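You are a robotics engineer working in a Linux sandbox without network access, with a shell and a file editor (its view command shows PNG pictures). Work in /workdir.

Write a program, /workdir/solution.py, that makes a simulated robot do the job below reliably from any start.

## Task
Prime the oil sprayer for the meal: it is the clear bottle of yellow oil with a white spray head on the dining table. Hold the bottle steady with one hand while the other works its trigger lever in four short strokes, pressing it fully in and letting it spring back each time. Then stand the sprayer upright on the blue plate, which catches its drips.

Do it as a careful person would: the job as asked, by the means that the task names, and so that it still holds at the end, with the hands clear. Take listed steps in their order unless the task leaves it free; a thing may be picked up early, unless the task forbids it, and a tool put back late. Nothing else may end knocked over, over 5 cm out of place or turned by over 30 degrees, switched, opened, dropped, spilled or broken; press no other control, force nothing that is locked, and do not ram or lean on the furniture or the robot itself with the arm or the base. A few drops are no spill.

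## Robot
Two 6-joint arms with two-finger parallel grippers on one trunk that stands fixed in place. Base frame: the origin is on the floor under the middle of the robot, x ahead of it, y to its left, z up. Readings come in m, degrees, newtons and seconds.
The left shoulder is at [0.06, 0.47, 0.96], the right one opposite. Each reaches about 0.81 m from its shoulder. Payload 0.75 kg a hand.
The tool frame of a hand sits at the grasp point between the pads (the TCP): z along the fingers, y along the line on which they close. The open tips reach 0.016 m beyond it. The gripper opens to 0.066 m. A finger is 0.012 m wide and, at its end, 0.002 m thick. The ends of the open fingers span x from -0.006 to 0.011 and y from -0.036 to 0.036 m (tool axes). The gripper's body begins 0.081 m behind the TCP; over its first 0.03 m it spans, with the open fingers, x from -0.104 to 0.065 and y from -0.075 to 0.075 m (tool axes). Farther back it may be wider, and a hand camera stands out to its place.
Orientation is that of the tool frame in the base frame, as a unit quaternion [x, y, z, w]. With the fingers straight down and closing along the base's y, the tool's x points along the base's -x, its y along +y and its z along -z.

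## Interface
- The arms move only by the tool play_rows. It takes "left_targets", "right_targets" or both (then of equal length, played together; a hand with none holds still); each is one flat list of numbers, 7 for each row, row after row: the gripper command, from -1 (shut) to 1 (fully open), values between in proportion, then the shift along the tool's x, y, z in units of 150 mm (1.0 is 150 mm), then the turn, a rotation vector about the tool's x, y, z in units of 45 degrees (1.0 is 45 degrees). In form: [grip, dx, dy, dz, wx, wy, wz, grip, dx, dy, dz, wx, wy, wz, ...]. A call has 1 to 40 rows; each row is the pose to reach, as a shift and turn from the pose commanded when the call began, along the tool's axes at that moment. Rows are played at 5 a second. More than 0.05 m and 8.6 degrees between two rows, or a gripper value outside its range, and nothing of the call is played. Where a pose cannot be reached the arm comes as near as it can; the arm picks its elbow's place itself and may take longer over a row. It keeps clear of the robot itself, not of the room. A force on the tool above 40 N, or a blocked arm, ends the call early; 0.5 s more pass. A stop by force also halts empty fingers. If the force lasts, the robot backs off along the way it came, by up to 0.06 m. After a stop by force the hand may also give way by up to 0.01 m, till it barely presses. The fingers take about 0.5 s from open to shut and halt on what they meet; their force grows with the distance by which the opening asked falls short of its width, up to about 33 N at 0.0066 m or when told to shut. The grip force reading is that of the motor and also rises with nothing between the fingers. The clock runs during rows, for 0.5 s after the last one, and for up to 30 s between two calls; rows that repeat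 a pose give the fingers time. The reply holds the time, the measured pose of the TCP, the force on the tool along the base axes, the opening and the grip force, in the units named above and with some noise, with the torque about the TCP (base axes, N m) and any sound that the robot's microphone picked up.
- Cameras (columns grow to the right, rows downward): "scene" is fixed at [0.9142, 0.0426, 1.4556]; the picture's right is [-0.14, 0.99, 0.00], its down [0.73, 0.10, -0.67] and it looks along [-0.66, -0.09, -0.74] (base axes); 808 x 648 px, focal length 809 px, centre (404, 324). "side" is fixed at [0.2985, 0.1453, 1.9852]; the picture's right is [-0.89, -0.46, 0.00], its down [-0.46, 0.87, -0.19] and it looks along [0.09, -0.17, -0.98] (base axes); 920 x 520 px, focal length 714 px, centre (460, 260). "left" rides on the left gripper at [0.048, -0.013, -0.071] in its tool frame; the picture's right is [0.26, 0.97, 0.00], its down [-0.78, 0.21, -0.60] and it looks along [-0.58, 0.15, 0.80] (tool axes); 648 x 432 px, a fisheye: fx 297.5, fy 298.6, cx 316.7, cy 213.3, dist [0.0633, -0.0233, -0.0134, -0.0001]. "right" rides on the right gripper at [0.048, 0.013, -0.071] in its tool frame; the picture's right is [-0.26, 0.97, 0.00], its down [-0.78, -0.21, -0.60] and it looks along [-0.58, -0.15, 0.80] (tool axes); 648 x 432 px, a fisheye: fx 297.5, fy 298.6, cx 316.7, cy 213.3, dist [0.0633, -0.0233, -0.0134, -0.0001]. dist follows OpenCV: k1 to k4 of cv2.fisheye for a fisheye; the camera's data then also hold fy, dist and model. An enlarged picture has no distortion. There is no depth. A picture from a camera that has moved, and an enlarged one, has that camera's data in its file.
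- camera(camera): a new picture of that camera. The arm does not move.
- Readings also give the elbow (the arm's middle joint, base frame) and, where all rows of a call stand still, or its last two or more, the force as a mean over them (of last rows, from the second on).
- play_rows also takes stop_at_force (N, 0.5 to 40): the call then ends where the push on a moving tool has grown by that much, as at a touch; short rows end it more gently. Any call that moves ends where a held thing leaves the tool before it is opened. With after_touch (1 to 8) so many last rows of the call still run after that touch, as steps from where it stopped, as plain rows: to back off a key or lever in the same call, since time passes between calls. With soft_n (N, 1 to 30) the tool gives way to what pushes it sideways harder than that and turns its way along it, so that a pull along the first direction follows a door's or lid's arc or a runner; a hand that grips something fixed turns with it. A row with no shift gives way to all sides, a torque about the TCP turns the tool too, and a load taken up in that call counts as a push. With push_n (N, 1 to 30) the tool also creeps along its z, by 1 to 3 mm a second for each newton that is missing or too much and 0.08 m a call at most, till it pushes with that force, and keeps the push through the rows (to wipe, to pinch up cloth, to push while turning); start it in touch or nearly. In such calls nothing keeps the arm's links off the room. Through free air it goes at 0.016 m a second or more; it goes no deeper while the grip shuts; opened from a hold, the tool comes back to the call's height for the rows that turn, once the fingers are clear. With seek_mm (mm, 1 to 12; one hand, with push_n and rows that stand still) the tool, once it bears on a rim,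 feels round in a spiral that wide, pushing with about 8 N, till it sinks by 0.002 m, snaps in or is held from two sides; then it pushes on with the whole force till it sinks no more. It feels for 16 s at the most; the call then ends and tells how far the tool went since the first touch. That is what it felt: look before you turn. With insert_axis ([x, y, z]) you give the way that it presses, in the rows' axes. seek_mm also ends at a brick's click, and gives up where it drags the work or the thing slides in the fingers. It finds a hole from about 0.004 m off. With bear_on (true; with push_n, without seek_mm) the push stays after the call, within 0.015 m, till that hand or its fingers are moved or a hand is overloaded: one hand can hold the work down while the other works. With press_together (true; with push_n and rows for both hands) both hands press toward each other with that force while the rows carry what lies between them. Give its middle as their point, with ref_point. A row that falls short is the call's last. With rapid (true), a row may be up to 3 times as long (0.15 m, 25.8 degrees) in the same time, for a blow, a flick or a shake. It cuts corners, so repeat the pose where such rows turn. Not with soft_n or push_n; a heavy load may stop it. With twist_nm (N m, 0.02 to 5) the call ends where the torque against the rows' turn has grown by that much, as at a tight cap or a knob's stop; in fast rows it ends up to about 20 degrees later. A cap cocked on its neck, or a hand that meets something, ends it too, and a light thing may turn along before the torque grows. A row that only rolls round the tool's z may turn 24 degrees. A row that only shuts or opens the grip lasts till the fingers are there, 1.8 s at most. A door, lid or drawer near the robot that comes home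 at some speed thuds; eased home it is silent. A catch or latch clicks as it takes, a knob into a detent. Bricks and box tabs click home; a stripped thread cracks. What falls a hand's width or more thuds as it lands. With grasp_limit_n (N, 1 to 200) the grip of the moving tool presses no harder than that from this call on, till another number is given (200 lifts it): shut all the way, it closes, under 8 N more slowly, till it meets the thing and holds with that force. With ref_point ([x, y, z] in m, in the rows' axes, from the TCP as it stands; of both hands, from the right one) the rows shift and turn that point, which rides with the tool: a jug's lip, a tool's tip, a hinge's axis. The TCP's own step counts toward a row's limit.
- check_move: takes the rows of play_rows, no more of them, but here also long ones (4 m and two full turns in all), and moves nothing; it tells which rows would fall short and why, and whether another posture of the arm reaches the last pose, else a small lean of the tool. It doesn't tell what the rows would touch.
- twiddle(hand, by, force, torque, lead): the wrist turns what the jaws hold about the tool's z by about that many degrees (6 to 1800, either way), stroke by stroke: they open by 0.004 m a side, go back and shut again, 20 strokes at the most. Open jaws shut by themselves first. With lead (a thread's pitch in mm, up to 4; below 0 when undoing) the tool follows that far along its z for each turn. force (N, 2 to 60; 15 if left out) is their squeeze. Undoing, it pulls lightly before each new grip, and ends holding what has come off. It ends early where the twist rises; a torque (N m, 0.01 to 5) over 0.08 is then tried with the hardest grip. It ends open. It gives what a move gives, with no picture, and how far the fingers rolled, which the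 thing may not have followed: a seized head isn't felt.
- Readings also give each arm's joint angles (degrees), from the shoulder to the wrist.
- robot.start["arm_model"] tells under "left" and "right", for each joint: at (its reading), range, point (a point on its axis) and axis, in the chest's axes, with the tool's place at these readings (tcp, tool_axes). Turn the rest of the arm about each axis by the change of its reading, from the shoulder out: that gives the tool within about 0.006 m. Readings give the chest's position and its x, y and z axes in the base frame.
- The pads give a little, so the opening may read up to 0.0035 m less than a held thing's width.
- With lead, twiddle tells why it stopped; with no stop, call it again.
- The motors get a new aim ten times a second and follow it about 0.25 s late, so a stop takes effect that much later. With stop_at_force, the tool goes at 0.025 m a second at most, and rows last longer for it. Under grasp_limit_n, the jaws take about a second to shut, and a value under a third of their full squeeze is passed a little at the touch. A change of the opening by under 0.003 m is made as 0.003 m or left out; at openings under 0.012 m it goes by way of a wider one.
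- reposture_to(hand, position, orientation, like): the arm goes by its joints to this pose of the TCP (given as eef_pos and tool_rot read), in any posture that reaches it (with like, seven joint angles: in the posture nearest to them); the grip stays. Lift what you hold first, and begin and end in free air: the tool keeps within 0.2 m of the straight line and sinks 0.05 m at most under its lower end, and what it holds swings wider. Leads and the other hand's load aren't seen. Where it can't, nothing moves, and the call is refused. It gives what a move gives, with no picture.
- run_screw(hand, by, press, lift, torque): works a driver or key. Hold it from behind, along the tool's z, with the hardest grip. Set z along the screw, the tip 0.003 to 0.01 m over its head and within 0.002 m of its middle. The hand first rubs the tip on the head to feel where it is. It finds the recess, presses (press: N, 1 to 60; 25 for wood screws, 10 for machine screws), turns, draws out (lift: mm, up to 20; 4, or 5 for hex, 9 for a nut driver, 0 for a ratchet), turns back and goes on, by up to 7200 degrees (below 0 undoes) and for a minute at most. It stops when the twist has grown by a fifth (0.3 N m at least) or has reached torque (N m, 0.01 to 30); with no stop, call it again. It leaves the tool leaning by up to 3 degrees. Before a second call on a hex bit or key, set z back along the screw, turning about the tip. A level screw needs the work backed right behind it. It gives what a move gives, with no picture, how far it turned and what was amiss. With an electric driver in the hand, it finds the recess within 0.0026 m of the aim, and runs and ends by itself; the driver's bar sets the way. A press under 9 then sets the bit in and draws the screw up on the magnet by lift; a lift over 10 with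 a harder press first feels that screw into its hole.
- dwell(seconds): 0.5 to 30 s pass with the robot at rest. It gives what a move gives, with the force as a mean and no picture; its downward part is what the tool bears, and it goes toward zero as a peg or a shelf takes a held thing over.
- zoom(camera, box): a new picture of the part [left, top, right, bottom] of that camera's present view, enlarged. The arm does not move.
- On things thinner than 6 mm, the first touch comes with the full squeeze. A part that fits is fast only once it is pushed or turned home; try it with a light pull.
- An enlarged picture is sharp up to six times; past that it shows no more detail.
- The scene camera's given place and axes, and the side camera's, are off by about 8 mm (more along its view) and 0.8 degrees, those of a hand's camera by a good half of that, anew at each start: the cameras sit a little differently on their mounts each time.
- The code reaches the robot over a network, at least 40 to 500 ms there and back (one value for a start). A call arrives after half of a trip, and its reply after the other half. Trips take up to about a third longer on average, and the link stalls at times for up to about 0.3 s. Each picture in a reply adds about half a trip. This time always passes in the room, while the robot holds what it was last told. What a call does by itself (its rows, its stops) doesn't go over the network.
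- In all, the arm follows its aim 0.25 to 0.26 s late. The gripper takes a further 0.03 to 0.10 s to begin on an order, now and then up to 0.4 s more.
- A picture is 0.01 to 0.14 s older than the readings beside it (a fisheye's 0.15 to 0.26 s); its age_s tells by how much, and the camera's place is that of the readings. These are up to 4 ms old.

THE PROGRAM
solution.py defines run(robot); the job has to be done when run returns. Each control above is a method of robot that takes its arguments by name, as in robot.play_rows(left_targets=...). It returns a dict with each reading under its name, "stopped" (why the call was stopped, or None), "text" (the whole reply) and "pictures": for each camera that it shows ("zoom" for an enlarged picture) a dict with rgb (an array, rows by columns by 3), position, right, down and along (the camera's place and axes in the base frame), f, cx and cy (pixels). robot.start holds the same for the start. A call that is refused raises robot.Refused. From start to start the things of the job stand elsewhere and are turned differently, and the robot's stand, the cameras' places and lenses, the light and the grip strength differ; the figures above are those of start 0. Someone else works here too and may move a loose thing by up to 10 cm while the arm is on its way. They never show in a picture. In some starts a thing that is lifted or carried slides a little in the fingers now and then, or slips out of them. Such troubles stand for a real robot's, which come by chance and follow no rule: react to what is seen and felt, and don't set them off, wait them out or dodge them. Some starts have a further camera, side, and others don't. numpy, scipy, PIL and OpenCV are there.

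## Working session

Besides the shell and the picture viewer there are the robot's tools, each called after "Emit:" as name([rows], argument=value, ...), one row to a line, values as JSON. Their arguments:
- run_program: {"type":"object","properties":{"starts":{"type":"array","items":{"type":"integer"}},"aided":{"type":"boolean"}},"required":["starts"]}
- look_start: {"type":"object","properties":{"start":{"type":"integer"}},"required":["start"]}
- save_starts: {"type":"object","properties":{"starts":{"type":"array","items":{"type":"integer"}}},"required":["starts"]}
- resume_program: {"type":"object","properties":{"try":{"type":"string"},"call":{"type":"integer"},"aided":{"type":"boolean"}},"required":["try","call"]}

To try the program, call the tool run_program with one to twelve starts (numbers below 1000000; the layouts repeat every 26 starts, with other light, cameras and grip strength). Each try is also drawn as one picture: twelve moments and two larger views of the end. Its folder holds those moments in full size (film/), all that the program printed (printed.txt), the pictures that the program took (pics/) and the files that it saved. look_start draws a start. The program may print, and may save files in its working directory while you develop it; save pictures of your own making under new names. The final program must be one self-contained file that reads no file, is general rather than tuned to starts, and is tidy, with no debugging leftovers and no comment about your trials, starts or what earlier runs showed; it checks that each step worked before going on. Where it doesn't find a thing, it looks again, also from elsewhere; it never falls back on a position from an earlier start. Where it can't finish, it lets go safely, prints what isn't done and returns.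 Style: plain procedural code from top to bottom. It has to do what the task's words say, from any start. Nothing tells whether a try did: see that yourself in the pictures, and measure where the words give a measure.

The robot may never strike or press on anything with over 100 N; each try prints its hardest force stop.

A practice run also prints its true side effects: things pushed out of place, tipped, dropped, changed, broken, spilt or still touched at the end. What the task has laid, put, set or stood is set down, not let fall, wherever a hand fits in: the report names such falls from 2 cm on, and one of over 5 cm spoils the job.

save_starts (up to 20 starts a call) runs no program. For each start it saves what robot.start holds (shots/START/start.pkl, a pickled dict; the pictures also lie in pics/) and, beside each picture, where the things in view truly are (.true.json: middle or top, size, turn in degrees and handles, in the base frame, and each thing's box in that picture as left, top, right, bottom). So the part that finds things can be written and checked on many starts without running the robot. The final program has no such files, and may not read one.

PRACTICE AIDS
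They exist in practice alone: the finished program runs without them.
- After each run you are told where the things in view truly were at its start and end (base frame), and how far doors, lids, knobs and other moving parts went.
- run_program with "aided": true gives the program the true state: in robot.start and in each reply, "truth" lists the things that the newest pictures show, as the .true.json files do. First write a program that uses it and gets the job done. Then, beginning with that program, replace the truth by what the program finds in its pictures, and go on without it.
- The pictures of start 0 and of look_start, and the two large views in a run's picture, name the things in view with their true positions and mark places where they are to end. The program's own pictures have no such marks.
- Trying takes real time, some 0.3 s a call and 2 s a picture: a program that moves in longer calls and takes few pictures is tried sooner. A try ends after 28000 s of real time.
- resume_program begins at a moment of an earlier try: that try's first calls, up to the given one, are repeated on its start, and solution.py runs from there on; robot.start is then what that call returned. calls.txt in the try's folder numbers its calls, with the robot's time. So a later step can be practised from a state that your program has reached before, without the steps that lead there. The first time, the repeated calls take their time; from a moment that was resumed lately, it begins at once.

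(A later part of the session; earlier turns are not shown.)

```bash
cd /workdir; cat src/00_head.py src/20_motion.py src/30_plan.py
```

```text
from types import SimpleNamespace

import cv2
import numpy as np
from scipy.ndimage import gaussian_filter1d, map_coordinates, maximum_filter1d
from scipy.spatial.transform import Rotation

UP = np.array([0.0, 0.0, 1.0])
TABLE = 0.75
PLATE_RADIUS = 0.105
PLATE_RIM = 0.02
PLATE_FLOOR = 0.008
OBSTACLE_RADIUS = 0.04
HEAD_RADIUS = 0.0233
PIVOT = np.array([0.0313, 0.0, 0.22])
TRIGGER_RADIUS = 0.005
TRIGGER_LENGTH = 0.054
TRIGGER_SLANT = 20.0
NOZZLE_ANGLES = np.arange(-180, 180, 4)
FINGER = np.array([[-0.0223, 0.0056, -0.04], [-0.0018, 0.0, 0.0178], [0.0079, 0.0, 0.0178],
                   [0.0079, 0.0027, 0.0178], [0.0162, 0.0191, -0.022]])

SIDE = {"left": 1, "right": -1}
OTHER = {"left": "right", "right": "left"}
SHOULDER = {hand: np.array([0.06, 0.47 * side, 0.96]) for hand, side in SIDE.items()}
UPPER_ARM = np.array([0.06, 0.0, 0.3])
FOREARM = 0.3
HAND = 0.2
SAG = np.array([0.0, -1.3, -0.55, 0.0, 0.0, 0.0])
SLACK = np.array([0.15, 1.05, 0.5, 0.0, 0.0, 0.0])
SLACK_GAIN = 10
GIVE = np.array([0.38, 0.0, 0.0, 0.38, 0.38, 3.0])
ROW_UNITS = np.repeat([0.15, np.radians(45)], 3)

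PLATFORM_FRONT = 0.18
GRASP_HEIGHT = 0.112
GRASP_PITCH = 15
LOOK_PITCH = 30
PRESS_HEIGHT = 0.172
PRESS_ROLL = 6
PRESS_PITCH = 8
FINGER_WEDGE = 20
HOVER = 0.034
DIRECTIONS = np.arange(-150, 151, 5)
REGRASP_COST = 2.5
PARK_HEIGHT = 1.18
LOOKOUTS = [(0.3, 0.28, -30, 72), (0.35, 0.3, -60, 85), (0.45, 0.35, -80, 80)]
HELD_OPENING = 0.058
READY_GAP = 0.072
STROKES = 4


class Trouble(Exception):
    """A step did not go as planned."""




# ---------------------------------------------------------------- the arms

def aim(direction, pitch):
    """Tool axes for fingers that point along an azimuth, pitch degrees below level, camera underneath."""
    return turn("z", direction) @ turn("y", 90 + pitch)


def forward(hand, joints):
    """Tool pose for the angles of base, shoulder, elbow and the three wrist joints."""
    base, shoulder, elbow, twist, bend, roll = joints
    upper = turn("z", base) @ turn("y", shoulder)
    fore = upper @ turn("y", elbow)
    tool = fore @ turn("ZYZ", [twist, bend, roll])
    return SHOULDER[hand] + upper @ UPPER_ARM + FOREARM * fore[:, 2] + HAND * tool[:, 2], tool


def inverse(hand, tcp, tool):
    """Joint angles for a tool pose, with the elbow up and the forearm twisted least."""
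    wrist = tcp - HAND * tool[:, 2] - SHOULDER[hand]
    stretch, upper = np.linalg.norm(wrist), np.linalg.norm(UPPER_ARM)
    slope = np.degrees(np.arccos(wrist[2] / stretch))

    def corner(near, far):
        return np.degrees(np.arccos(np.clip((near ** 2 + stretch ** 2 - far ** 2) / (2 * near * stretch), -1, 1)))

    shoulder = slope - corner(upper, FOREARM) - np.degrees(np.arcsin(UPPER_ARM[0] / upper))
    fore = slope + corner(FOREARM, upper)
    rest = (turn("z", azimuth(wrist)) @ turn("y", fore)).T @ tool
    sign = 1 if rest[0, 2] >= 0 else -1
    return np.array([azimuth(wrist), shoulder, fore - shoulder, azimuth(sign * rest[:, 2]),
                     sign * np.degrees(np.arccos(np.clip(rest[2, 2], -1, 1))),
                     azimuth(sign * rest[2] * [-1, 1, 0])])


def call(job, name, **arguments):
    reply = getattr(job.robot, name)(**arguments)
    if "left_eef_pos" in reply:
        job.readings = reply
    return reply


def pose_of(job, hand):
    return (np.array(job.readings[hand + "_eef_pos"]),
            Rotation.from_quat(job.readings[hand + "_tool_rot"]).as_matrix())


def rotation_vector(matrix):
    return Rotation.from_matrix(matrix).as_rotvec()


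def pose_error(job, hand, goal):
    """The shift and the turn (rotation vector) that would take a hand to a goal pose."""
    tcp, tool = pose_of(job, hand)
    return np.array([goal[0] - tcp, rotation_vector(goal[1] @ tool.T)])


def travel(job, hand, goal):
    """Swing a hand through free air to a pose, by its joints."""
    joints = inverse(hand, *goal)
    slack = np.clip(SLACK_GAIN * (joints - inverse(hand, *pose_of(job, hand))), -SLACK, SLACK)
    tcp, tool = forward(hand, joints + SAG + slack)
    mirror = -SIDE[hand]
    like = np.insert(joints * [mirror, 1, 1, mirror, 1, mirror], 2, 0)
    reply = call(job, "reposture_to", hand=hand, position=tcp.tolist(), like=like.tolist(),
                 orientation=Rotation.from_matrix(tool).as_quat().tolist())
    job.slack[hand] = slack
    if reply["stopped"]:
        raise Trouble(f"the {hand} arm was stopped on its way: {reply['stopped']}")


def command_path(job, hand, goal, load, count):
    """Shifts and turns, in the tool's axes, that carry a hand straight to a goal in count steps.

    Friction leaves every joint some slack, so each is led by that much the way it has to go.
    load is a further shift and turn of the command, to bear a force. Also returns the joints' aim.
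    """
    (tcp, tool), (shift, twist) = pose_of(job, hand), pose_error(job, hand, goal)
    joints, slack = inverse(hand, tcp, tool), job.slack[hand]
    origin, axes = forward(hand, joints + SAG + slack)
    path = []
    for phase in np.linspace(0, 1, count + 1)[1:]:
        part = phase - 0.1 * np.sin(2 * np.pi * phase)
        before, joints = joints, inverse(hand, tcp + part * shift, spin(part * twist) @ tool)
        slack = np.clip(slack + SLACK_GAIN * (joints - before), -SLACK, SLACK)
        place, attitude = forward(hand, joints + SAG + slack)
        path.append([*((place + part * load[0] - origin) @ axes),
                     *rotation_vector(axes.T @ spin(part * load[1]) @ attitude)])
    return np.array(path + path[-1:]) / ROW_UNITS, joints + slack


def drive(job, goals, speed=0.1, loads=None):
    """Play one straight move of each hand in goals and return why it was stopped, if it was."""
    loads = {hand: (loads or {}).get(hand, np.zeros((2, 3))) for hand in goals}
    length = max(np.linalg.norm(shift) + 0.2 * np.linalg.norm(twist)
                 for shift, twist in (pose_error(job, hand, goals[hand]) + loads[hand] for hand in goals))
    for count in range(int(np.clip(np.ceil(5 * length / speed), 2, 39)), 40):
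        paths = {hand: command_path(job, hand, goals[hand], loads[hand], count) for hand in goals}
        steps = np.concatenate([np.diff(path, axis=0, prepend=0) for path, _ in paths.values()])
        if (np.linalg.norm(steps.reshape(-1, 2, 3), axis=2) < [0.32, 0.18]).all():
            break
    reply = call(job, "play_rows", **{hand + "_targets": np.insert(path, 0, job.grip[hand], 1).ravel().tolist()
                                      for hand, (path, _) in paths.items()})
    for hand, (_, joints) in paths.items():
        job.slack[hand] = np.clip(joints - inverse(hand, *pose_of(job, hand)), -SLACK, SLACK)
    return reply["stopped"]


def move(job, goals, speed=0.1, tolerance=0.003):
    """Move in a straight line and correct until the readings show each hand at its goal."""
    for _ in range(5):
        stopped = drive(job, goals, speed)
        if stopped:
            raise Trouble(f"a move was stopped: {stopped}")
        goals = {hand: goal for hand, goal in goals.items()
                 if np.linalg.norm(pose_error(job, hand, goal)[0]) > tolerance}
        if not goals:
            return
    for hand, goal in goals.items():
        if np.linalg.norm(pose_error(job, hand, goal)[0]) > tolerance + 0.01:
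            raise Trouble(f"the {hand} hand does not get to its goal")


def push_lead(job, hand, point, direction):
    """How far each joint must be led, in degrees per newton, to push at a point without giving way."""
    tcp, tool = pose_of(job, hand)
    joints, local = inverse(hand, tcp, tool), (point - tcp) @ tool
    nudged = [forward(hand, joints + np.degrees(step)) for step in 1e-4 * np.eye(6)]
    return GIVE * [(place + attitude @ local - point) @ direction / 1e-4 for place, attitude in nudged]


def sweep(job, start, end, grips, count):
    """Take the arms' joint aims from start to end, and the fingers to grips, in count rows."""
    targets = {}
    for hand in end:
        origin, axes = forward(hand, start[hand])
        rows = []
        for part in np.linspace(0, 1, count + 1)[1:]:
            place, attitude = forward(hand, start[hand] + part * (end[hand] - start[hand]))
            rows += [job.grip[hand] + part * (grips[hand] - job.grip[hand]),
                     *np.append((place - origin) @ axes, rotation_vector(axes.T @ attitude)) / ROW_UNITS]
        targets[hand + "_targets"] = rows
    job.grip.update(grips)
    return call(job, "play_rows", **targets)["stopped"]


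def set_grip(job, hand, grip):
    job.grip[hand] = grip
    call(job, "play_rows", **{hand + "_targets": [grip, 0, 0, 0, 0, 0, 0] * 4})


# ---------------------------------------------------------------- planning

def hold_pose(foot, direction, standoff=0.0, lift=0.0):
    """The tool pose for a grasp round the glass from the side, or for a place short of it."""
    return foot + (GRASP_HEIGHT + lift) * UP - standoff * heading(direction), aim(direction, GRASP_PITCH)


def press_pose(sprayer, side, gap, standoff=0.0):
    """The tool pose that lays the side of the fingers across the trigger, gap from the bottle's axis.

    side is 1 if the nozzle points to the left of the holding hand and -1 if to its right.
    """
    return (sprayer["foot"] + sprayer["axes"] @ [gap, -side * standoff, PRESS_HEIGHT],
            sprayer["axes"] @ turn("y", PRESS_ROLL) @ aim(side * (90 + FINGER_WEDGE), PRESS_PITCH))


def strain(hand, pose):
    """A cost that grows as an arm nears its limits and is infinite beyond them."""
    stretch = np.linalg.norm(pose[0] - HAND * pose[1][:, 2] - SHOULDER[hand])
    twist, bend = np.abs(inverse(hand, *pose)[3:5])
    excess = np.array([(stretch - 0.51) / 0.07, (0.3 - stretch) / 0.1, (bend - 70) / 30, (twist - 85) / 30])
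    return np.inf if excess.max() > 1 else (np.maximum(excess, 0) ** 2).sum()


def hold_cost(scene, hand, foot, direction, standoff=0.0):
    """The cost of holding the bottle at a spot, with room for the hand to come and go by standoff."""
    trail = foot - np.arange(0.04, 0.13 + standoff, 0.02)[:, None] * heading(direction)
    room = np.linalg.norm((scene.obstacles[:, None] - trail)[..., :2], axis=2).min(initial=1) - OBSTACLE_RADIUS
    if room < 0.03 or trail[-1, 0] < PLATFORM_FRONT + 0.02:
        return np.inf
    far_out = strain(hand, hold_pose(foot, direction, 1.5 * standoff, standoff)) if standoff else 0
    return max(strain(hand, hold_pose(foot, direction)), far_out) + 2 * (max(0.08 - room, 0) / 0.04) ** 2


def grasp_costs(scene, hand, foot):
    return np.array([hold_cost(scene, hand, foot, direction, 0.1) for direction in DIRECTIONS])


def way_clear(scene, hand, start, end):
    """Whether the held bottle can go straight from one (foot, direction) to another."""
    return all(np.isfinite(hold_cost(scene, hand, start[0] + part * (end[0] - start[0]),
                                     start[1] + part * (end[1] - start[1])))
               for part in np.linspace(0.15, 0.85, 6))


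def leverage(foot, nozzle):
    """The longer of the lever arms that a push on the trigger has about the arms' base joints."""
    return max(abs(np.cross(foot - shoulder, heading(nozzle))[2]) for shoulder in SHOULDER.values())


def choose_station(scene, hand, side):
    """The cheapest (cost, foot, direction) at which one hand holds the bottle for the other to press."""
    best = (np.inf, None, None)
    toward = unit((scene.foot - scene.plate + 1e-6) * [1, 1, 0])
    aside = np.arange(PLATE_RADIUS + 0.05, np.linalg.norm(scene.foot - scene.plate) + 0.02, 0.03)
    for away in (0, *aside):
        foot = scene.plate + away * toward
        for direction in -SIDE[hand] * np.arange(50, 131, 2.5):
            sprayer = upright(foot + HOVER * UP, direction + 90 * side)
            cost = hold_cost(scene, hand, foot, direction) + (0.5 + 2 * away) * (away > 0) \
                + (max(leverage(foot, direction + 90) - 0.44, 0) / 0.04) ** 2 \
                + max(strain(OTHER[hand], press_pose(sprayer, side, *place)) for place in ((0.07,), (0.085, 0.15)))
            best = min(best, (cost, foot, direction), key=lambda station: station[0])
    return best


def plan_grasp(scene, primed):
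    """The next grasp: the one that finishes the job or, failing that, one that stands the bottle handier.

    To be primed, the bottle has to be held with its trigger to one side of the hand.
    """
    nozzles = np.arange(0, 360, 5)
    gap = np.linalg.norm((scene.plate - scene.foot)[:2])
    spots = [scene.foot] + [scene.foot + way / gap * (scene.plate - scene.foot)
                            for way in np.arange(0.05, gap - PLATE_RADIUS - 0.055, 0.05)]
    costs = {hand: np.array([grasp_costs(scene, hand, spot) for spot in spots]) for hand in SIDE}
    finishing = np.full((len(spots), len(nozzles)), np.inf)
    options = []
    for hand in SIDE:
        placing = grasp_costs(scene, hand, scene.plate)
        for side in (1, -1):
            cost, foot, direction = (0, scene.plate, DIRECTIONS[placing.argmin()]) if primed \
                else choose_station(scene, hand, side)
            askew = wrap(nozzles[:, None] - DIRECTIONS - 90 * side) * (not primed)
            total = cost + placing.min() + costs[hand][:, None] + np.where(np.abs(askew) > 10, np.inf, (askew / 12) ** 2)
            finishing = np.minimum(finishing, total.min(2))
            options += [(value, hand, DIRECTIONS[k], foot, direction, side)
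                        for k, value in enumerate(total[0, round(scene.nozzle / 5) % len(nozzles)]) if value < np.inf]
    detour = 2 * REGRASP_COST + np.abs(wrap(nozzles[:, None] - nozzles)) / 30
    finishing = np.minimum(finishing, (finishing[:, None] + detour).min(2))
    turns = DIRECTIONS - DIRECTIONS[:, None]
    for hand in SIDE:
        for spot, leaving, remaining in zip(spots, costs[hand], finishing):
            total = REGRASP_COST + costs[hand][0][:, None] + leaving + np.abs(turns) / 200 \
                + maximum_filter1d(remaining, 5, mode="wrap")[(round(scene.nozzle / 5) + turns // 5) % len(nozzles)]
            options += [(total[i, k], hand, DIRECTIONS[i], spot, DIRECTIONS[k], None)
                        for i, k in np.argwhere(total < np.inf)]
    for cost, hand, grasp, foot, direction, side in sorted(options, key=lambda option: option[0]):
        if way_clear(scene, hand, (scene.foot, grasp), (foot, direction)):
            return SimpleNamespace(hand=hand, grasp=grasp, foot=foot, direction=direction, side=side, cost=cost)
    raise Trouble("no hand can take the sprayer where it stands")
```

```bash
cd /workdir; cat src/40_job.py; cat dev/x2.py dev/log.py
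```

```text
# ---------------------------------------------------------------- surveying the table

def look(job, camera):
    view = make_view(call(job, "camera", camera=camera)["pictures"][camera], job.gains[camera])
    if camera not in SIDE:
        return view
    return mounted(view, job.mounts[camera], *pose_of(job, camera), job.readings[camera + "_opening"])


def park(job, hand, lookout=LOOKOUTS[0]):
    x, y, direction, pitch = lookout
    goal = np.array([x, y * SIDE[hand], PARK_HEIGHT]), aim(direction * SIDE[hand], pitch)
    if np.linalg.norm(pose_error(job, hand, goal)) > 0.05:
        travel(job, hand, goal)


def slide_to_level(view, foot, level):
    """Where a bottle's foot is, given its height: one picture tells little of its distance."""
    ray = foot + 0.1 * UP - view["eye"]
    return foot + ray * (level - foot[2]) / ray[2]


def survey(job):
    """Find the sprayer, its nozzle, the plate and the obstacles, looking from more places if need be."""
    sightings = []
    for lookout in LOOKOUTS:
        for hand in SIDE:
            park(job, hand, lookout)
        for view in (look(job, camera) for camera in ("scene", "right", "left")):
            fit = search_sprayer(view)
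            if fit:
                sightings.append((view, fit))
        if not sightings:
            continue
        foot = slide_to_level(sightings[0][0], sightings[0][1]["foot"], TABLE)
        views = [dict(view, eye=view["eye"] + foot - slide_to_level(view, fit["foot"], TABLE))
                 for view, fit in sightings]
        plate, certainty = next((found for found in map(search_plate, views) if found[1] > 0.55), (None, 0))
        scores = sum(nozzle_scores(view, fit) for view, fit in sightings)
        nozzle = NOZZLE_ANGLES[scores.argmax()]
        lead = scores.max() - scores[np.abs(wrap(NOZZLE_ANGLES - nozzle)) > 30].max()
        if certainty and (lead > 2 or lookout is LOOKOUTS[-1]):
            return SimpleNamespace(foot=foot, nozzle=nozzle, plate=plate, axis=sightings[0][1]["axes"][:, 2],
                                   obstacles=np.concatenate([search_obstacles(view, foot) for view in views]))
    raise Trouble("the blue plate is not in sight" if sightings else "no upright sprayer is in sight")


# ---------------------------------------------------------------- holding the bottle

def fit_nozzle(view, pose):
    """A fitted pose, turned about the bottle's axis to where the picture shows nozzle and trigger."""
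    angle = NOZZLE_ANGLES[nozzle_scores(view, pose).argmax()]
    pose = dict(pose, axes=pose["axes"] @ turn("z", angle - azimuth(pose["axes"][:, 0])))
    return refine_sprayer(view, pose, ["oil", "head", "nozzle", "trigger"], (0.003, 1, 5, 0.01), [4, 3, 2])


def held_sprayer(job):
    """The pose of the held bottle by the holding arm's readings."""
    tcp, tool = pose_of(job, job.holder)
    return {"foot": tcp + tool @ job.held["foot"], "axes": tool @ job.held["axes"], "pressed": 0.0}


def remember_hold(job, sprayer):
    tcp, tool = pose_of(job, job.holder)
    job.held = {"foot": (sprayer["foot"] - tcp) @ tool, "axes": tool.T @ sprayer["axes"]}


def grasp(job, scene, hand, direction):
    """Close a hand round the glass, steering by its own camera."""
    place, attitude = hold_pose(scene.foot, direction, 0.14, 0.02)[0], aim(direction, LOOK_PITCH)
    travel(job, hand, (place + 0.18 * UP, attitude))
    job.low[hand] = True
    move(job, {hand: (place, attitude)}, 0.15, 0.01)
    sprayer = upright(scene.foot, scene.nozzle)
    for standoff, reach in ((0.08, 0.06), (0.038, 0.025), (0.0, 0.01), (0.0, 0.008), (0.0, 0.008), (0.0, 0.008)):
        sprayer = fit_sprayer(look(job, hand), sprayer, reach)
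        if not convincing(sprayer):
            raise Trouble("the sprayer is not where it was")
        tcp, tool = pose_of(job, hand)
        offset = (sprayer["foot"] + GRASP_HEIGHT * sprayer["axes"][:, 2] - tcp) @ tool
        if (np.abs(offset) < [0.005, 0.003, 0.004]).all():
            break
        lean = spin(np.cross(UP, sprayer["axes"][:, 2]))
        place, attitude = hold_pose(np.zeros(3), direction, standoff)
        move(job, {hand: (sprayer["foot"] + lean @ place, lean @ attitude)}, 0.08 if standoff else 0.04, 0.002 + standoff / 20)
    else:
        raise Trouble("the fingers do not get round the bottle")
    job.holder = hand
    job.shift = sprayer["foot"] - scene.foot
    remember_hold(job, sprayer)
    set_grip(job, hand, -1)
    check_hold(job)
    view = look(job, hand)
    remember_hold(job, fit_nozzle(view, fit_sprayer(view, sprayer, 0.008)))


def check_hold(job):
    if abs(job.readings[job.holder + "_opening"] - HELD_OPENING) > 0.005:
        raise Trouble("the bottle is not between the fingers")


def carry_pose(job, foot, direction):
    """The tool pose that has the held bottle upright, with its foot at a place of the survey's frame."""
    attitude = aim(direction, GRASP_PITCH)
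    attitude = spin(np.cross(attitude @ job.held["axes"][:, 2], UP)) @ attitude
    return foot + job.shift - attitude @ job.held["foot"], attitude


def direction_of(job, hand):
    return azimuth(pose_of(job, hand)[1][:, 2])


def carry(job, foot, direction, height):
    """Lift the bottle and take it to a place, height above the table."""
    hand = job.holder
    here = (held_sprayer(job)["foot"] - job.shift) * [1, 1, 0] + TABLE * UP
    move(job, {hand: carry_pose(job, here + height * UP, direction_of(job, hand))}, 0.05, 0.004)
    check_hold(job)
    move(job, {hand: carry_pose(job, foot + height * UP, direction)}, 0.1, 0.004)
    check_hold(job)


def set_down(job):
    """Lower the bottle until something bears it."""
    hand = job.holder
    tcp, tool = pose_of(job, hand)
    for _ in range(8):
        depth = min(max(held_sprayer(job)["foot"][2] - job.shift[2] - TABLE - 0.012, 0) + 0.012, 0.04)
        goal = np.append(tcp[:2], pose_of(job, hand)[0][2] - depth), tool
        stopped = drive(job, {hand: goal}, 0.02)
        lag = -pose_error(job, hand, goal)[0, 2]
        if stopped or lag > 0.006:
            return
    raise Trouble("the bottle finds nothing to stand on")


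def withdraw(job, hand):
    """Open a hand, draw it back along its fingers and raise it clear of the table."""
    if job.grip[hand] < 1:
        set_grip(job, hand, 1)
    if job.holder == hand:
        job.holder = None
    tcp, tool = pose_of(job, hand)
    back = tcp - 0.09 * heading(direction_of(job, hand))
    move(job, {hand: (back, tool)}, 0.06, 0.02)
    travel(job, hand, (np.append(back[:2], TABLE + 0.33), tool))
    job.low[hand] = False


# ---------------------------------------------------------------- working the trigger

def trigger_angle(job):
    """How far the trigger is pressed, in degrees, as the holding hand's camera sees it."""
    check_hold(job)
    view = look(job, job.holder)
    sprayer = refine_sprayer(view, held_sprayer(job), ["oil", "head", "nozzle"], (0.003, 3, 3, 0.01), [8, 5, 3, 2])
    remember_hold(job, sprayer)
    angles = np.arange(-4, 24, 0.25)
    scores = []
    for angle in angles:
        points, outward = placed_outline(view, dict(sprayer, pressed=angle), "trigger")
        edges = edge_profiles(view, points, outward, 2, "lab")[2]
        scores.append((edges @ [0.1, 0.25, 0.3, 0.25, 0.1] * in_sight(view, points)).sum())
    return angles[np.argmax(scores)]


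def approach_trigger(job, hand, side):
    """Bring the side of the closed fingers in front of the trigger; returns the sprayer as that hand sees it."""
    sprayer = held_sprayer(job)
    sprayer["foot"] = sprayer["foot"] - job.shift
    sprayer["axes"] = turn("z", azimuth(sprayer["axes"][:, 0]))
    place, attitude = press_pose(sprayer, side, READY_GAP, 0.15)
    downward = attitude @ turn("y", 22)
    travel(job, hand, (place + 0.12 * UP, downward))
    job.low[hand] = True
    move(job, {hand: (place - 0.03 * UP, downward)}, 0.15, 0.01)
    sprayer = fit_sprayer(look(job, hand), sprayer, 0.05)
    if not convincing(sprayer):
        raise Trouble("the free hand does not see the held sprayer")
    for standoff, reach in ((0.12, 0.02), (0.08, 0.008)):
        move(job, {hand: press_pose(sprayer, side, READY_GAP, standoff)}, 0.08, 0.004)
        view = look(job, hand)
        parts = ["head", "nozzle", "trigger"]
        sprayer = refine_sprayer(view, align_edges(view, sprayer, parts, reach), parts, (0.005, 2, 3, 0.01), [4, 3, 2, 2])
        if sprayer["quality"].get("head", 0) < 0.3:
            raise Trouble("the free hand does not see the spray head")
    set_grip(job, hand, -1)
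    move(job, {hand: press_pose(sprayer, side, READY_GAP)}, 0.08, 0.002)
    return sprayer


def prime(job, side):
    """Work the trigger until the sprayer has had all its strokes."""
    hand = OTHER[job.holder]
    sprayer = approach_trigger(job, hand, side)
    inward = -sprayer["axes"][:, 0]
    origins = {name: pose_of(job, name) for name in SIDE}
    rest = {name: np.zeros((2, 3)) for name in SIDE}
    pressing = dict(rest, **{hand: np.array([0.045 * inward, np.zeros(3)])})
    if trigger_angle(job) > 4:
        raise Trouble("the trigger is not seen at rest")
    while job.strokes < STROKES:
        now = rest
        for _ in range(14):
            shift_commands(job, origins, now, pressing)
            now = pressing
            angle = trigger_angle(job)
            if angle > 18.5:
                break
            errors = {name: pose_error(job, name, origins[name]) for name in SIDE}
            errors[hand][0] += (0.012 - errors[hand][0] @ inward) * inward
            pressing = {name: now[name] + 0.8 * errors[name] for name in SIDE}
        else:
            shift_commands(job, origins, now, rest)
            raise Trouble("the trigger does not go fully in")
        job.strokes += 1
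        shift_commands(job, origins, now, rest)
        if trigger_angle(job) > 3:
            raise Trouble("the trigger does not spring back")
    move(job, {hand: press_pose(sprayer, side, READY_GAP, 0.06)}, 0.08, 0.01)
    withdraw(job, hand)
    park(job, hand)


# ---------------------------------------------------------------- the job

def begin(robot):
    job = SimpleNamespace(robot=robot, readings=robot.start, strokes=0, holder=None, held=None, shift=None,
                          grip=dict.fromkeys(SIDE, 1), low=dict.fromkeys(SIDE, False),
                          slack={hand: np.zeros(6) for hand in SIDE})
    pictures = robot.start["pictures"]
    job.gains = {camera: colour_gains(pictures[camera]["rgb"]) for camera in ("scene", *SIDE)}
    job.mounts = {hand: calibrate_mount(make_view(pictures[hand], job.gains[hand]), *pose_of(job, hand),
                                        robot.start[hand + "_opening"]) for hand in SIDE}
    return job


def handle_sprayer(job, scene):
    plan = plan_grasp(scene, job.strokes == STROKES)
    grasp(job, scene, plan.hand, plan.grasp)
    if plan.side is None:
        carry(job, plan.foot, plan.direction, 0.018)
    else:
        carry(job, plan.foot, plan.direction, HOVER)
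        if job.strokes < STROKES:
            prime(job, plan.side)
        costs = grasp_costs(scene, plan.hand, scene.plate) + np.abs(DIRECTIONS - plan.direction) / 100
        carry(job, scene.plate, DIRECTIONS[costs.argmin()], HOVER)
    set_down(job)
    withdraw(job, plan.hand)


def run(robot):
    job = begin(robot)
    for _ in range(4):
        scene = survey(job)
        if job.strokes == STROKES and np.linalg.norm(scene.foot - scene.plate) < 0.05:
            return
        handle_sprayer(job, scene)

def prime(job, side):
    hand = OTHER[job.holder]
    sprayer = approach_trigger(job, hand, side)
    held=held_sprayer(job)
    leads={hand:push_lead(job,hand,pose_of(job,hand)[0],-sprayer['axes'][:,0]), job.holder:push_lead(job,job.holder,held['foot']+PRESS_HEIGHT*held['axes'][:,2],held['axes'][:,0])}
    O={h:pose_of(job,h) for h in SIDE}; Q={h:inverse(h,*O[h]) for h in SIDE}
    rest={h:Q[h]+SAG+job.slack[h] for h in SIDE}
    log('leads',{h:np.round(leads[h],3) for h in SIDE},'Q',{h:np.round(Q[h]) for h in SIDE}); trigger_angle(job)
    def show(tag,cmd):
        log(tag,' | '.join(f"{h[0]} F{job.readings[h+'_force']} o{job.readings[h+'_opening']} lead {np.round(cmd[h]-rest[h],1)} dq {np.round(wrap(2*(inverse(h,*pose_of(job,h))-Q[h]))/2,1)} moved {np.round(-pose_error(job,h,O[h])[0]*1e3,1)}" for h in (hand,job.holder)),job.readings['t'])
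        trigger_angle(job)
    for F in (6,11,16,20,20):
        push={h:rest[h]+F*leads[h] for h in SIDE}
        sweep(job,rest,push,{hand:1,job.holder:-1},5); show(f'F{F}',push)
        sweep(job,push,rest,{hand:-1,job.holder:-1},5); show('rel',rest)
    raise Trouble('end of experiment')


# ======== dev logging
import pickle, time as _time, traceback
np.set_printoptions(suppress=True,linewidth=200)
LOG=open('log.txt','w'); DATA=[]; TRUTH={}; STACK=[]
_print=print
def log(*a): LOG.write('  '*len(STACK)+' '.join(map(str,a))+'\n'); LOG.flush()
def print(*a): log('PRINT',*a); _print(*a)
def tr():
    o=TRUTH.get('oil sprayer')
    if not o: return ''
    a=np.radians(o['yaw']); return f"[true ({o['centre'][0]+0.004*np.cos(a):.3f},{o['centre'][1]+0.004*np.sin(a):.3f},{o['foot_top_z'][0]:.3f}) nz {wrap(o['yaw']+180):.0f} tilt {o.get('tilt')} trig {TRUTH.get('oil sprayer trigger',{}).get('now')}]"
_call=call; NCALL=[0]
def call(job,name,**k):
    r=_call(job,name,**k); NCALL[0]+=1
    TRUTH.update({t['name']:t for t in r.get('truth',[])})
    if r.get('stopped'): log('STOPPED',name,r['stopped'],'|',r.get('text','')[:300])
    if name=='camera':
        DATA.append(dict(n=NCALL[0],tag='/'.join(STACK),cam=k['camera'],pic=r['pictures'][k['camera']],readings={a:b for a,b in job.readings.items() if a not in('pictures','arm_model')},truth=dict(TRUTH),held=getattr(job,'held',None),holder=getattr(job,'holder',None),gains=job.gains,mounts=job.mounts))
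    else:
        t=r.get('text','')
        if 'sound' in t.lower() or 'microphone' in t.lower(): log('SOUND',[l for l in t.split('\n') if 'sound' in l.lower() or 'microphone' in l.lower()])
    return r
def _wrap(name,after=None):
    f=globals()[name]
    def g(*a,**k):
        log(f'>{name} #{NCALL[0]}',*[np.round(x,3) if isinstance(x,(np.ndarray,float)) else x for x in a if isinstance(x,(str,int,float,np.ndarray,np.integer))]); STACK.append(name)
        try: r=f(*a,**k)
        except Trouble as e: log('TROUBLE',e); raise
        finally: STACK.pop()
        if after: log(f'<{name}',after(r,*a))
        return r
    globals()[name]=g
def _after(name,after):
    f=globals()[name]
    def g(*a,**k):
        r=f(*a,**k); log(name,after(r,*a,**k)); return r
    globals()[name]=g
def ps(p): return 'None' if p is None else f"foot {np.round(p['foot'],4)} lean {np.round(np.degrees(p['axes'][:2,2]),1)} nz {azimuth(p['axes'][:,0]):.1f} q {({k:round(v,2) for k,v in p.get('quality',{}).items()})}"
def hs(job,h): return f"{h[0]} {np.round(job.readings[h+'_eef_pos'],3)} F{job.readings[h+'_force']} o{job.readings[h+'_opening']}"
def inh(job): 
    a=job.held['axes']; return f"grip point in tool {np.round((job.held['foot']+GRASP_HEIGHT*a[:,2])*1e3,1)} axis {np.round(np.degrees(a[:,2]),1)} nozzle {np.degrees(np.arctan2(a[1,0],a[2,0])):.1f}"
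_after('drive',lambda r,job,goals,*a,**k:' '.join(f"{hs(job,h)} err {np.round(-pose_error(job,h,g)[0]*1e3,1)} {np.round(-np.degrees(pose_error(job,h,g)[1]),1)}" for h,g in goals.items())+f" t{job.readings['t']} {tr()}")
_after('travel',lambda r,job,h,g:f"{hs(job,h)} err {np.round(-pose_error(job,h,g)[0]*1e3,1)} q{job.readings[h+'_joint angles']} t{job.readings['t']}")
_after('set_grip',lambda r,job,h,g:f"{hs(job,h)} {tr()}")
for n in ('search_sprayer','fit_nozzle'): _after(n,lambda r,*a:ps(r))
_fit=fit_sprayer
def fit_sprayer(*a):
    r=_fit(*a)
    if 'survey' not in STACK: log('fit',ps(r))
    return r
_after('search_plate',lambda r,*a:f"{np.round(r[0],3)} {r[1]:.2f} true {TRUTH.get('side plate',{}).get('centre')}")
_after('plan_grasp',lambda r,*a:str(r))
_after('trigger_angle',lambda r,job:f"{r} {inh(job)} {tr()}")

_wrap('survey',lambda s,job:f"foot {np.round(s.foot,3)} nz {s.nozzle} plate {np.round(s.plate,3)} obst {len(s.obstacles)} {tr()}")
_wrap('grasp',lambda r,job,*a:f"{inh(job)} shift {np.round(job.shift,3)} {tr()}")
_wrap('approach_trigger',lambda r,*a:ps(r))
for n in ('carry','prime','set_down','withdraw'): _wrap(n)
_run=run
def run(robot):
    TRUTH.update({t['name']:t for t in robot.start.get('truth',[])}); t0=_time.process_time()
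    try: _run(robot)
    except Exception as e: log(traceback.format_exc()); _print('EXC',repr(e)[:200])
    log('END calls',NCALL[0],'cpu',round(_time.process_time()-t0,1),tr())
    pickle.dump(DATA,open('data.pkl','wb'))
```

```bash
cd /workdir; cat src/10_vision.py
```

```text
# ---------------------------------------------------------------- geometry

def unit(v):
    return v / np.linalg.norm(v, axis=-1, keepdims=True)


def turn(axis, degrees):
    return Rotation.from_euler(axis, degrees, degrees=True).as_matrix()


def spin(vector):
    return Rotation.from_rotvec(vector).as_matrix()


def wrap(degrees):
    return (degrees + 180) % 360 - 180


def heading(degrees):
    return np.array([np.cos(np.radians(degrees)), np.sin(np.radians(degrees)), 0.0])


def azimuth(v):
    return np.degrees(np.arctan2(v[1], v[0]))


def grid(*axes):
    return np.stack(np.meshgrid(*axes, indexing="ij"), -1).reshape(-1, len(axes))


def span(half, step):
    count = round(half / step)
    return np.arange(-count, count + 1) * step


def cylinder(radius, low, high, rounding):
    """Points on an upright cylinder with rounded rims."""
    rings = []
    for a in np.radians([0, 22, 45, 68, 90]):
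        r, rise = radius - rounding * (1 - np.cos(a)), rounding * (1 - np.sin(a))
        rings += [(r, low + rise), (r, high - rise)]
    return np.array([r * heading(a) + z * UP for r, z in rings for a in range(0, 360, 10)])


def sprayer_part(name, pressed=0.0):
    """Points on a convex part, in the sprayer's frame: z up from its foot, x along the nozzle."""
    if name == "trigger":
        return PIVOT + ROD @ turn("y", pressed - TRIGGER_SLANT).T
    return PARTS[name]


PARTS = {"oil": cylinder(0.0277, 0.005, 0.095, 0.002),
         "head": cylinder(HEAD_RADIUS, 0.176, 0.240, 0.005),
         "nozzle": grid([0.020, 0.0366], [-0.0105, 0.0105], [0.225, 0.239])}
CUES = {"oil": "yellow", "head": "lab", "nozzle": "lab", "trigger": "lab"}
TABLE_SPOTS = grid(np.arange(0.2, 0.9, 0.006), np.arange(-0.6, 0.55, 0.006), [TABLE])
ROD = cylinder(TRIGGER_RADIUS, -TRIGGER_LENGTH, 0.0, 0.0)[:72]


# ---------------------------------------------------------------- pictures

def colour_gains(rgb):
    """Gains that take out a camera's colour cast, judged by the greys among wood and floor."""
    pixels = rgb[::4, ::4].reshape(-1, 3).astype(float)
    pixels = pixels[(pixels.min(1) > 20) & (pixels.max(1) < 245)]
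    warmth = pixels[:, 0] / pixels[:, 2]
    low, high = np.percentile(warmth, [12, 24])
    greys = pixels[(warmth >= low) & (warmth <= high)]
    return np.clip(np.median(greys[:, 1:2] / greys, axis=0) * [0.97, 1, 1.05], 0.7, 1.4)


def make_view(picture, gains):
    """A picture's camera model together with the colour maps that the fits work on."""
    rgb = cv2.GaussianBlur((picture["rgb"] * gains / 255).astype(np.float32), (0, 0), 0.9)
    red, green, blue = cv2.split(rgb)
    yellow = (np.minimum(red, green) - blue - 0.7 * np.abs(0.9 * red - green)) / (red + 0.04)
    rgb = np.minimum(rgb, 1)
    return {"eye": np.array(picture["position"], float),
            "axes": np.array([picture["right"], picture["down"], picture["along"]], float),
            "focal": np.array([picture["f"], picture.get("fy", picture["f"])]),
            "centre": np.array([picture["cx"], picture["cy"]]),
            "dist": picture["dist"] if picture.get("model") == "fisheye" else None,
            "size": np.array(rgb.shape[1::-1]),
            "rgb": rgb,
            "lab": cv2.cvtColor(rgb, cv2.COLOR_RGB2Lab),
            "yellow": np.clip((yellow - 0.03) / 0.35, 0, 1),
            "deep yellow": np.clip((yellow - 0.28) / 0.15, 0, 1),
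            "blue": np.clip(((blue - green) / (blue + 0.04) - 0.14) / 0.1, 0, 1),
            "teal": np.clip(((green - red) / (green + 0.08) - 0.14) / 0.06, 0, 1) * (blue < 1.35 * green),
            "screens": []}


def project(view, points):
    local = (points - view["eye"]) @ view["axes"].T
    if view["dist"] is None:
        flat = local[..., :2] / np.maximum(local[..., 2:], 1e-3)
    else:
        radius = np.linalg.norm(local[..., :2], axis=-1, keepdims=True) + 1e-12
        angle = np.minimum(np.arctan2(radius, local[..., 2:]), 1.3)
        bent = angle * np.polyval([*view["dist"][::-1], 1], angle ** 2)
        flat = local[..., :2] / radius * bent
    return view["centre"] + view["focal"] * flat


def read(image, pixels):
    """Bilinear samples of an image at an array of pixels."""
    at = [pixels[..., 1], pixels[..., 0]]
    if image.ndim == 2:
        return map_coordinates(image, at, order=1, mode="nearest")
    return np.stack([read(image[..., c], pixels) for c in range(3)], -1)


def in_sight(view, points, border=3):
    """Which points lie inside the picture and not behind the hand's own fingers."""
    pixels = project(view, points)
    seen = ((pixels > border) & (pixels < view["size"] - 1 - border)).all(-1)
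    if view["dist"] is not None:
        seen &= np.linalg.norm(pixels - view["centre"], axis=-1) < 305
    rays = unit(points - view["eye"])
    for normals in view["screens"]:
        seen &= (rays @ normals.T > 0.012).any(-1)
    return seen


def edge_profiles(view, points, outward, reach, cue):
    """Edge strength (0 to 1) at each whole pixel along the outward normals of outline points."""
    pixels = project(view, points)
    normals = unit(project(view, points + 1e-4 * outward) - pixels)
    line = pixels[:, None] + np.arange(-reach - 1, reach + 2)[:, None] * normals[:, None]
    sideways = normals[:, None, ::-1] * [1.5, -1.5]
    values = sum(read(view[cue], line + k * sideways) for k in (-1, 0, 1)) / 3
    drop = values[:, :-2] - values[:, 2:]
    if cue == "yellow":
        strength = np.maximum(drop, 0) / 0.15 * np.clip(2 - 2 * values[:, 2:], 0, 1)
    else:
        strength = np.linalg.norm(drop, axis=-1) / 4.0
    return pixels, normals, strength ** 2 / (1 + strength ** 2), strength


def match_scores(view, points, outward, cue, moved, blur):
    """Summed edge strength for several displaced copies (first axis of moved) of an outline."""
    pixels = project(view, points)
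    normals = unit(project(view, points + 1e-4 * outward) - pixels)
    offsets = np.round(((project(view, moved) - pixels) * normals).sum(-1)).astype(int)
    reach = min(np.abs(offsets).max(), 200) + 3
    edges = gaussian_filter1d(edge_profiles(view, points, outward, reach, cue)[2], blur, axis=1)
    found = edges[np.arange(len(points)), np.clip(offsets + reach, 0, 2 * reach)]
    return (found * in_sight(view, moved)).sum(-1)


def snap(view, outlines, place, values, mean, spread, widths):
    """Adjust values so that the placed outlines lie on the picture's edges.

    outlines(values) lists (name, cue, points, outward) and place(name, points, values) carries
    them into the view's frame; mean and spread hold the values where the picture says little.
    """
    values, spread = np.array(values, float), np.array(spread, float)
    for width in widths:
        targets = []
        for name, cue, points, outward in outlines(values):
            here = place(name, points, values)
            reach = int(2 * width) + 2
            pixels, normals, edges, raw = edge_profiles(
                view, here, place(name, points + outward, values) - here, reach, cue)
            near = np.exp(-0.5 * (np.arange(-reach, reach + 1) / width) ** 2)
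            peaks = np.zeros_like(edges)
            peaks[:, 1:-1] = (raw[:, 1:-1] >= raw[:, 2:]) & (raw[:, 1:-1] > raw[:, :-2])
            best = np.clip((peaks * edges * near).argmax(1), 1, 2 * reach - 1)
            rows = np.arange(len(best))
            before, top, after = raw[rows, best - 1], raw[rows, best], raw[rows, best + 1]
            fine = np.clip((after - before) / np.maximum(2 * (2 * top - before - after), 1e-6), -.5, .5)
            targets.append((name, points, pixels + (best - reach + fine)[:, None] * normals, normals,
                            (peaks * edges)[rows, best] * in_sight(view, here)))
        if not targets:
            return values, {}

        def misses(v):
            return [((project(view, place(name, points, v)) - goal) * normals).sum(-1)
                    for name, points, goal, normals, _ in targets]

        strength = np.concatenate([target[4] for target in targets])
        miss = np.concatenate(misses(values))
        slope = np.stack([(np.concatenate(misses(values + 1e-3 * step)) - miss) * 1e3
                          for step in np.diag(spread)], 1)
        change = np.zeros(len(values))
        for softness in (width, width / 2, width / 3):
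            weight = strength / (1 + ((miss + slope @ change) / softness) ** 2) / 4
            change = np.linalg.solve(slope.T @ (slope * weight[:, None]) + np.eye(len(values)),
                                     (mean - values) / spread - slope.T @ (weight * miss))
        values = values + change * spread
    return values, {target[0]: float(np.mean(target[4] * (np.abs(miss) < 1.5)))
                    for target, miss in zip(targets, misses(values))}


# ---------------------------------------------------------------- the hand cameras

def finger_edges(opening, eye):
    """For each finger, the three edges that outline it to the hand camera, with outward normals."""
    fingers = []
    for side in (-1, 1):
        corners = (FINGER + [0, opening / 2, 0]) * [1, side, 1]
        edges = []
        for a, b in ((corners[0], corners[1]), (corners[1], corners[2]), (corners[3], corners[4])):
            normal = unit(np.cross(a - eye, b - eye))
            edges.append((a, b, normal * np.sign(normal @ (eye - corners.mean(0)))))
        fingers.append(edges)
    return fingers


def calibrate_mount(view, tcp, tool, opening):
    """Where a hand camera truly sits in its tool frame, from the outline of the open fingers."""
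    eye, axes = (view["eye"] - tcp) @ tool, view["axes"] @ tool
    view = dict(view, eye=eye, axes=axes)
    edges = sum(finger_edges(opening, eye), [])
    along = [np.linspace(0.1, 0.9, 4 + int(300 * np.linalg.norm(b - a))) for a, b, _ in edges]
    points = np.array([a + t * (b - a) for (a, b, _), ts in zip(edges, along) for t in ts])
    outward = np.array([normal for (_, _, normal), ts in zip(edges, along) for _ in ts])
    shifts = grid(*[span(0.012, 0.0012)] * 3)
    scores = match_scores(view, points, outward, "lab", points + shifts[:, None], 1.5)
    values, quality = snap(view, lambda v: [("fingers", "lab", points, outward)],
                           lambda _, p, v: eye + (p - eye) @ spin(v[3:]).T + v[:3],
                           [*shifts[scores.argmax()], 0, 0, 0], np.zeros(6),
                           [0.004] * 3 + [0.006] * 3, [4, 3, 2, 2])
    twist = spin(values[3:])
    return {"eye": eye - values[:3] @ twist, "axes": axes @ twist, "quality": quality["fingers"]}


def mounted(view, mount, tcp, tool, opening):
    """A hand camera's view, placed by its calibrated mount in the frame of that arm's readings."""
    screens = [np.array([tool @ normal for _, _, normal in edges])
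               for edges in finger_edges(opening, mount["eye"])]
    return dict(view, eye=tcp + tool @ mount["eye"], axes=mount["axes"] @ tool.T, screens=screens)


# ---------------------------------------------------------------- finding the sprayer

def outline(cloud, eye, count):
    """Evenly spaced points on the outline of a convex cloud seen from eye, with outward normals."""
    rays = cloud - eye
    forward = unit(rays.mean(0))
    across = np.linalg.svd(forward[None])[2][1:]
    flat = rays @ across.T / (rays @ forward)[:, None]
    hull = cv2.convexHull(flat.astype(np.float32) * 1000, returnPoints=False).ravel()
    hull = np.append(hull, hull[0])
    arc = np.append(0, np.cumsum(np.linalg.norm(np.diff(flat[hull], axis=0), axis=1)))
    at = (np.arange(count) + 0.5) / count * arc[-1]
    points = np.stack([np.interp(at, arc, cloud[hull, k]) for k in range(3)], 1)
    normals = unit(np.cross(np.diff(cloud[hull], axis=0)[np.searchsorted(arc, at) - 1], points - eye))
    return points, normals * np.sign(normals @ -forward)[:, None]


def part_outline(name, eye, pressed=0.0):
    """The outline of a part that the head leaves visible, all in the sprayer's frame."""
    count = {"oil": 90, "head": 70, "nozzle": 20, "trigger": 44}[name]
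    points, outward = outline(sprayer_part(name, pressed), eye, count)
    if name == "head":
        return points, outward
    path = points[:, None] + unit(eye - points)[:, None] * np.arange(0, 0.2, 0.004)[:, None]
    covered = (np.hypot(path[..., 0], path[..., 1]) < HEAD_RADIUS + 0.001) \
        & (path[..., 2] > 0.135) & (path[..., 2] < 0.239)
    free = ~covered.any(1)
    return points[free], outward[free]


def placed_outline(view, pose, name):
    points, outward = part_outline(name, (view["eye"] - pose["foot"]) @ pose["axes"], pose["pressed"])
    return pose["foot"] + points @ pose["axes"].T, outward @ pose["axes"].T


def upright(foot, nozzle=0.0):
    return {"foot": np.array(foot, float), "axes": turn("z", nozzle), "pressed": 0.0}


def refine_sprayer(view, pose, names, spread, widths):
    """Snap the named parts to the picture. spread: position (m), lean, nozzle, trigger (degrees)."""
    middle = 0.09 * UP

    def posed(v):
        axes = pose["axes"] @ spin([v[3], v[4], 0]) @ turn("z", v[5])
        return dict(pose, foot=pose["foot"] + (pose["axes"] - axes) @ middle + v[:3], axes=axes,
                    pressed=pose["pressed"] + v[6])

    def outlines(v):
        now = posed(v)
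        found = []
        for name in names:
            points, outward = part_outline(name, (view["eye"] - now["foot"]) @ now["axes"], now["pressed"])
            seen = in_sight(view, now["foot"] + points @ now["axes"].T)
            points, outward = points[seen], outward[seen]
            if name == "trigger":
                back = turn("y", now["pressed"])
                points, outward = PIVOT + (points - PIVOT) @ back, outward @ back
            if len(points) > 3:
                found.append((name, CUES[name], points, outward))
        return found

    def place(name, points, v):
        now = posed(v)
        if name == "trigger":
            points = PIVOT + (points - PIVOT) @ turn("y", now["pressed"]).T
        return now["foot"] + points @ now["axes"].T

    position, lean, nozzle, trigger = spread
    values, quality = snap(view, outlines, place, np.zeros(7), np.zeros(7),
                           [position] * 3 + [np.radians(lean)] * 2 + [nozzle, trigger], widths)
    return dict(posed(values), quality=quality)


def sight_shifts(view, pose, reach, steps):
    """A grid of shifts of up to reach, finer across the line of sight than along it."""
    forward = unit(pose["foot"] + 0.1 * pose["axes"][:, 2] - view["eye"])
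    across = unit(np.cross(pose["axes"][:, 2], forward))
    fine, coarse = span(reach, reach / steps), span(reach, 2 * reach / steps)
    return grid(fine, fine, coarse) @ np.array([across, np.cross(forward, across), forward])


def align_oil(view, pose, reach):
    """Shift a pose, by up to reach, so that the oil's outline has yellow inside it and none around it."""
    points, outward = placed_outline(view, pose, "oil")
    shifts = sight_shifts(view, pose, reach, 16)
    contrast = -0.5 * np.linalg.norm(shifts, axis=1) / reach
    for inset, weight, offset in ((0.005, 2, -1), (-0.007, -1, 0)):
        moved = (points - inset * outward)[::3] + shifts[:, None]
        contrast += ((weight * read(view["yellow"], project(view, moved)) + offset) * in_sight(view, moved)).sum(1)
    return dict(pose, foot=pose["foot"] + shifts[contrast.argmax()])


def outline_scores(view, pose, names, displace, blur):
    """Edge strength under the named parts' outlines, for each of the copies that displace makes of them."""
    scores = 0
    for name in names:
        points, outward = (array[::2] for array in placed_outline(view, pose, name))
        if len(points):
            scores = scores + match_scores(view, points, outward, CUES[name], displace(points), blur)
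    return scores


def align_edges(view, pose, names, reach):
    """Shift a pose, by up to reach, to where the named parts' outlines meet the most edges."""
    shifts = sight_shifts(view, pose, reach, 14)
    step = reach / 14 * view["focal"][0] / np.linalg.norm(pose["foot"] + 0.15 * UP - view["eye"])
    scores = outline_scores(view, pose, names, lambda points: points + shifts[:, None], max(1.5, step / 2))
    return dict(pose, foot=pose["foot"] + shifts[np.argmax(scores - np.linalg.norm(shifts, axis=1) / reach)])


def align_head(view, pose):
    """Lean a pose about the oil so that the head's outline, too, lies on edges."""
    middle = pose["foot"] + 0.07 * pose["axes"][:, 2]
    leans = Rotation.from_rotvec(np.radians(grid(span(7, 0.7), span(7, 0.7), [0])) @ pose["axes"].T).as_matrix()
    scores = outline_scores(view, pose, ["oil", "head"],
                            lambda points: middle + (points - middle) @ leans.transpose(0, 2, 1), 1.5)
    lean = leans[np.argmax(scores)]
    return dict(pose, foot=middle + lean @ (pose["foot"] - middle), axes=lean @ pose["axes"])


def merit(pose):
    return sum(pose["quality"].values())


def fit_sprayer(view, pose, reach):
    """The bottle's axis in one picture, starting from a pose that may be off by up to reach."""
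    by_colour = align_edges(view, align_oil(view, pose, reach), ["oil"], 0.009)
    by_colour = align_head(view, refine_sprayer(view, by_colour, ["oil"], (0.01, 3, 1, 1), [6, 4, 3]))
    by_edges = align_edges(view, pose, ["oil", "head"], reach)
    return max((refine_sprayer(view, start, ["oil", "head"], (0.01, 4, 1, 1), widths)
                for start, widths in ((by_colour, [4, 3, 2, 2]), (by_edges, [8, 5, 3, 2, 2]))), key=merit)


def nozzle_scores(view, pose):
    """How well the picture supports each of NOZZLE_ANGLES as the nozzle's azimuth."""
    face = pose["foot"] + np.linspace(0.18, 0.23, 8)[:, None] * pose["axes"][:, 2]
    white = np.median(read(view["lab"], project(view, face)), axis=0)
    blur = max(1.0, 0.001 * view["focal"][0] / np.linalg.norm(face[0] - view["eye"]))
    reach = int(3 * blur)
    near = np.exp(-0.5 * (np.arange(-reach, reach + 1) / (1.5 * blur)) ** 2)
    scores = np.zeros(len(NOZZLE_ANGLES))
    for k, angle in enumerate(NOZZLE_ANGLES):
        turned = dict(pose, axes=pose["axes"] @ turn("z", angle - azimuth(pose["axes"][:, 0])))
        for name in ("nozzle", "trigger"):
            points, outward = placed_outline(view, turned, name)
            seen = in_sight(view, points)
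            points, outward = points[seen], outward[seen]
            if len(points):
                edges = (edge_profiles(view, points, outward, reach, "lab")[2] * near).max(1)
                colour = read(view["lab"], project(view, points - 0.003 * outward)) - white
                alike = np.exp(-0.5 * ((colour / [25, 8, 10]) ** 2).sum(1))
                scores[k] += (edges * alike - 0.3).sum()
    return scores


def convincing(pose):
    oil, head = (pose["quality"].get(name, 0) for name in ("oil", "head"))
    return oil > 0.45 and head > 0.3 and oil + head > 1.0


def share(view, image, spots, sideways, heights, nearer=0.0):
    """For each spot on the table, the mean of an image over a panel that stands there facing the camera."""
    across = unit(np.cross(UP, spots - view["eye"]))
    panel = grid(sideways, heights)
    points = (spots + nearer * np.cross(UP, across))[:, None] + panel[:, :1] * across[:, None] + panel[:, 1:] * UP
    seen = in_sight(view, points)
    return (read(image, project(view, points)) * seen).sum(1) / np.maximum(seen.sum(1), len(panel) / 2)


def search_sprayer(view):
    """The best fit among the spots that look like yellow oil under a white head, or None."""
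    oil, lab = view["deep yellow"], view["lab"]
    tint = np.hypot(lab[..., 1], lab[..., 2]) / (lab[..., 0] + 1)
    white = np.clip((lab[..., 0] - 35) / 25, 0, 1) * np.clip((0.42 - tint) / 0.15, 0, 1)
    spots = TABLE_SPOTS[share(view, oil, TABLE_SPOTS, [0], [0.02, 0.07]) > 0.3]
    body = share(view, oil, spots, [-0.02, 0, 0.02], [0.01, 0.04, 0.07, 0.09])
    beside = share(view, oil, spots, [-0.035, 0.035], [0.02, 0.05, 0.08]) \
        + 0.5 * share(view, oil, spots, [-0.015, 0.015], [0.135, 0.15])
    head = share(view, white, spots, [-0.015, 0, 0.015], [0.18, 0.205, 0.23])
    scores = (body - 0.8 * beside) * (0.3 + 0.7 * head)
    fits = []
    while len(fits) < 4 and scores.max(initial=0) > 0.3:
        spot = spots[scores.argmax()]
        fits.append(fit_sprayer(view, upright(spot), 0.025))
        scores[np.linalg.norm(spots - spot, axis=1) < 0.05] = 0
    fits = [fit for fit in fits if convincing(fit) and abs(fit["foot"][2] - TABLE) < 0.06]
    return max(fits, key=merit, default=None)


# ---------------------------------------------------------------- finding the plate and the obstacles

def search_plate(view):
    """The middle of the blue plate, at the table's height, and a score from 0 to 1."""
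    def ring(spots, radii):
        points = spots[:, None] + [r * heading(a) + PLATE_RIM * UP for r in radii for a in range(0, 360, 15)]
        seen = in_sight(view, points)
        return (read(view["blue"], project(view, points)) * seen).sum(1) \
            / np.maximum(seen.sum(1), 0.6 * seen.shape[1])

    spots = TABLE_SPOTS[::7]
    middle = spots[(ring(spots, [0.04, 0.08]) - ring(spots, [0.125])).argmax()]
    spots = middle + grid(span(0.036, 0.002), span(0.036, 0.002), [0])
    scores = ring(spots, PLATE_RADIUS - np.array([0.004, 0.018, 0.028])) \
        - ring(spots, PLATE_RADIUS + np.array([0.004, 0.01, 0.02]))
    return spots[scores.argmax()], scores.max()


def search_obstacles(view, foot):
    """Spots where a mug, a jug or the like, as wide as OBSTACLE_RADIUS, seems to stand."""
    spots = TABLE_SPOTS[np.linalg.norm((TABLE_SPOTS - foot)[:, :2], axis=1) > 0.095][::2]
    glaze = np.maximum(view["deep yellow"], view["teal"])
    return spots[share(view, glaze, spots, [-0.022, 0, 0.022], [0.02, 0.045, 0.07], 0.033) > 0.8]
```

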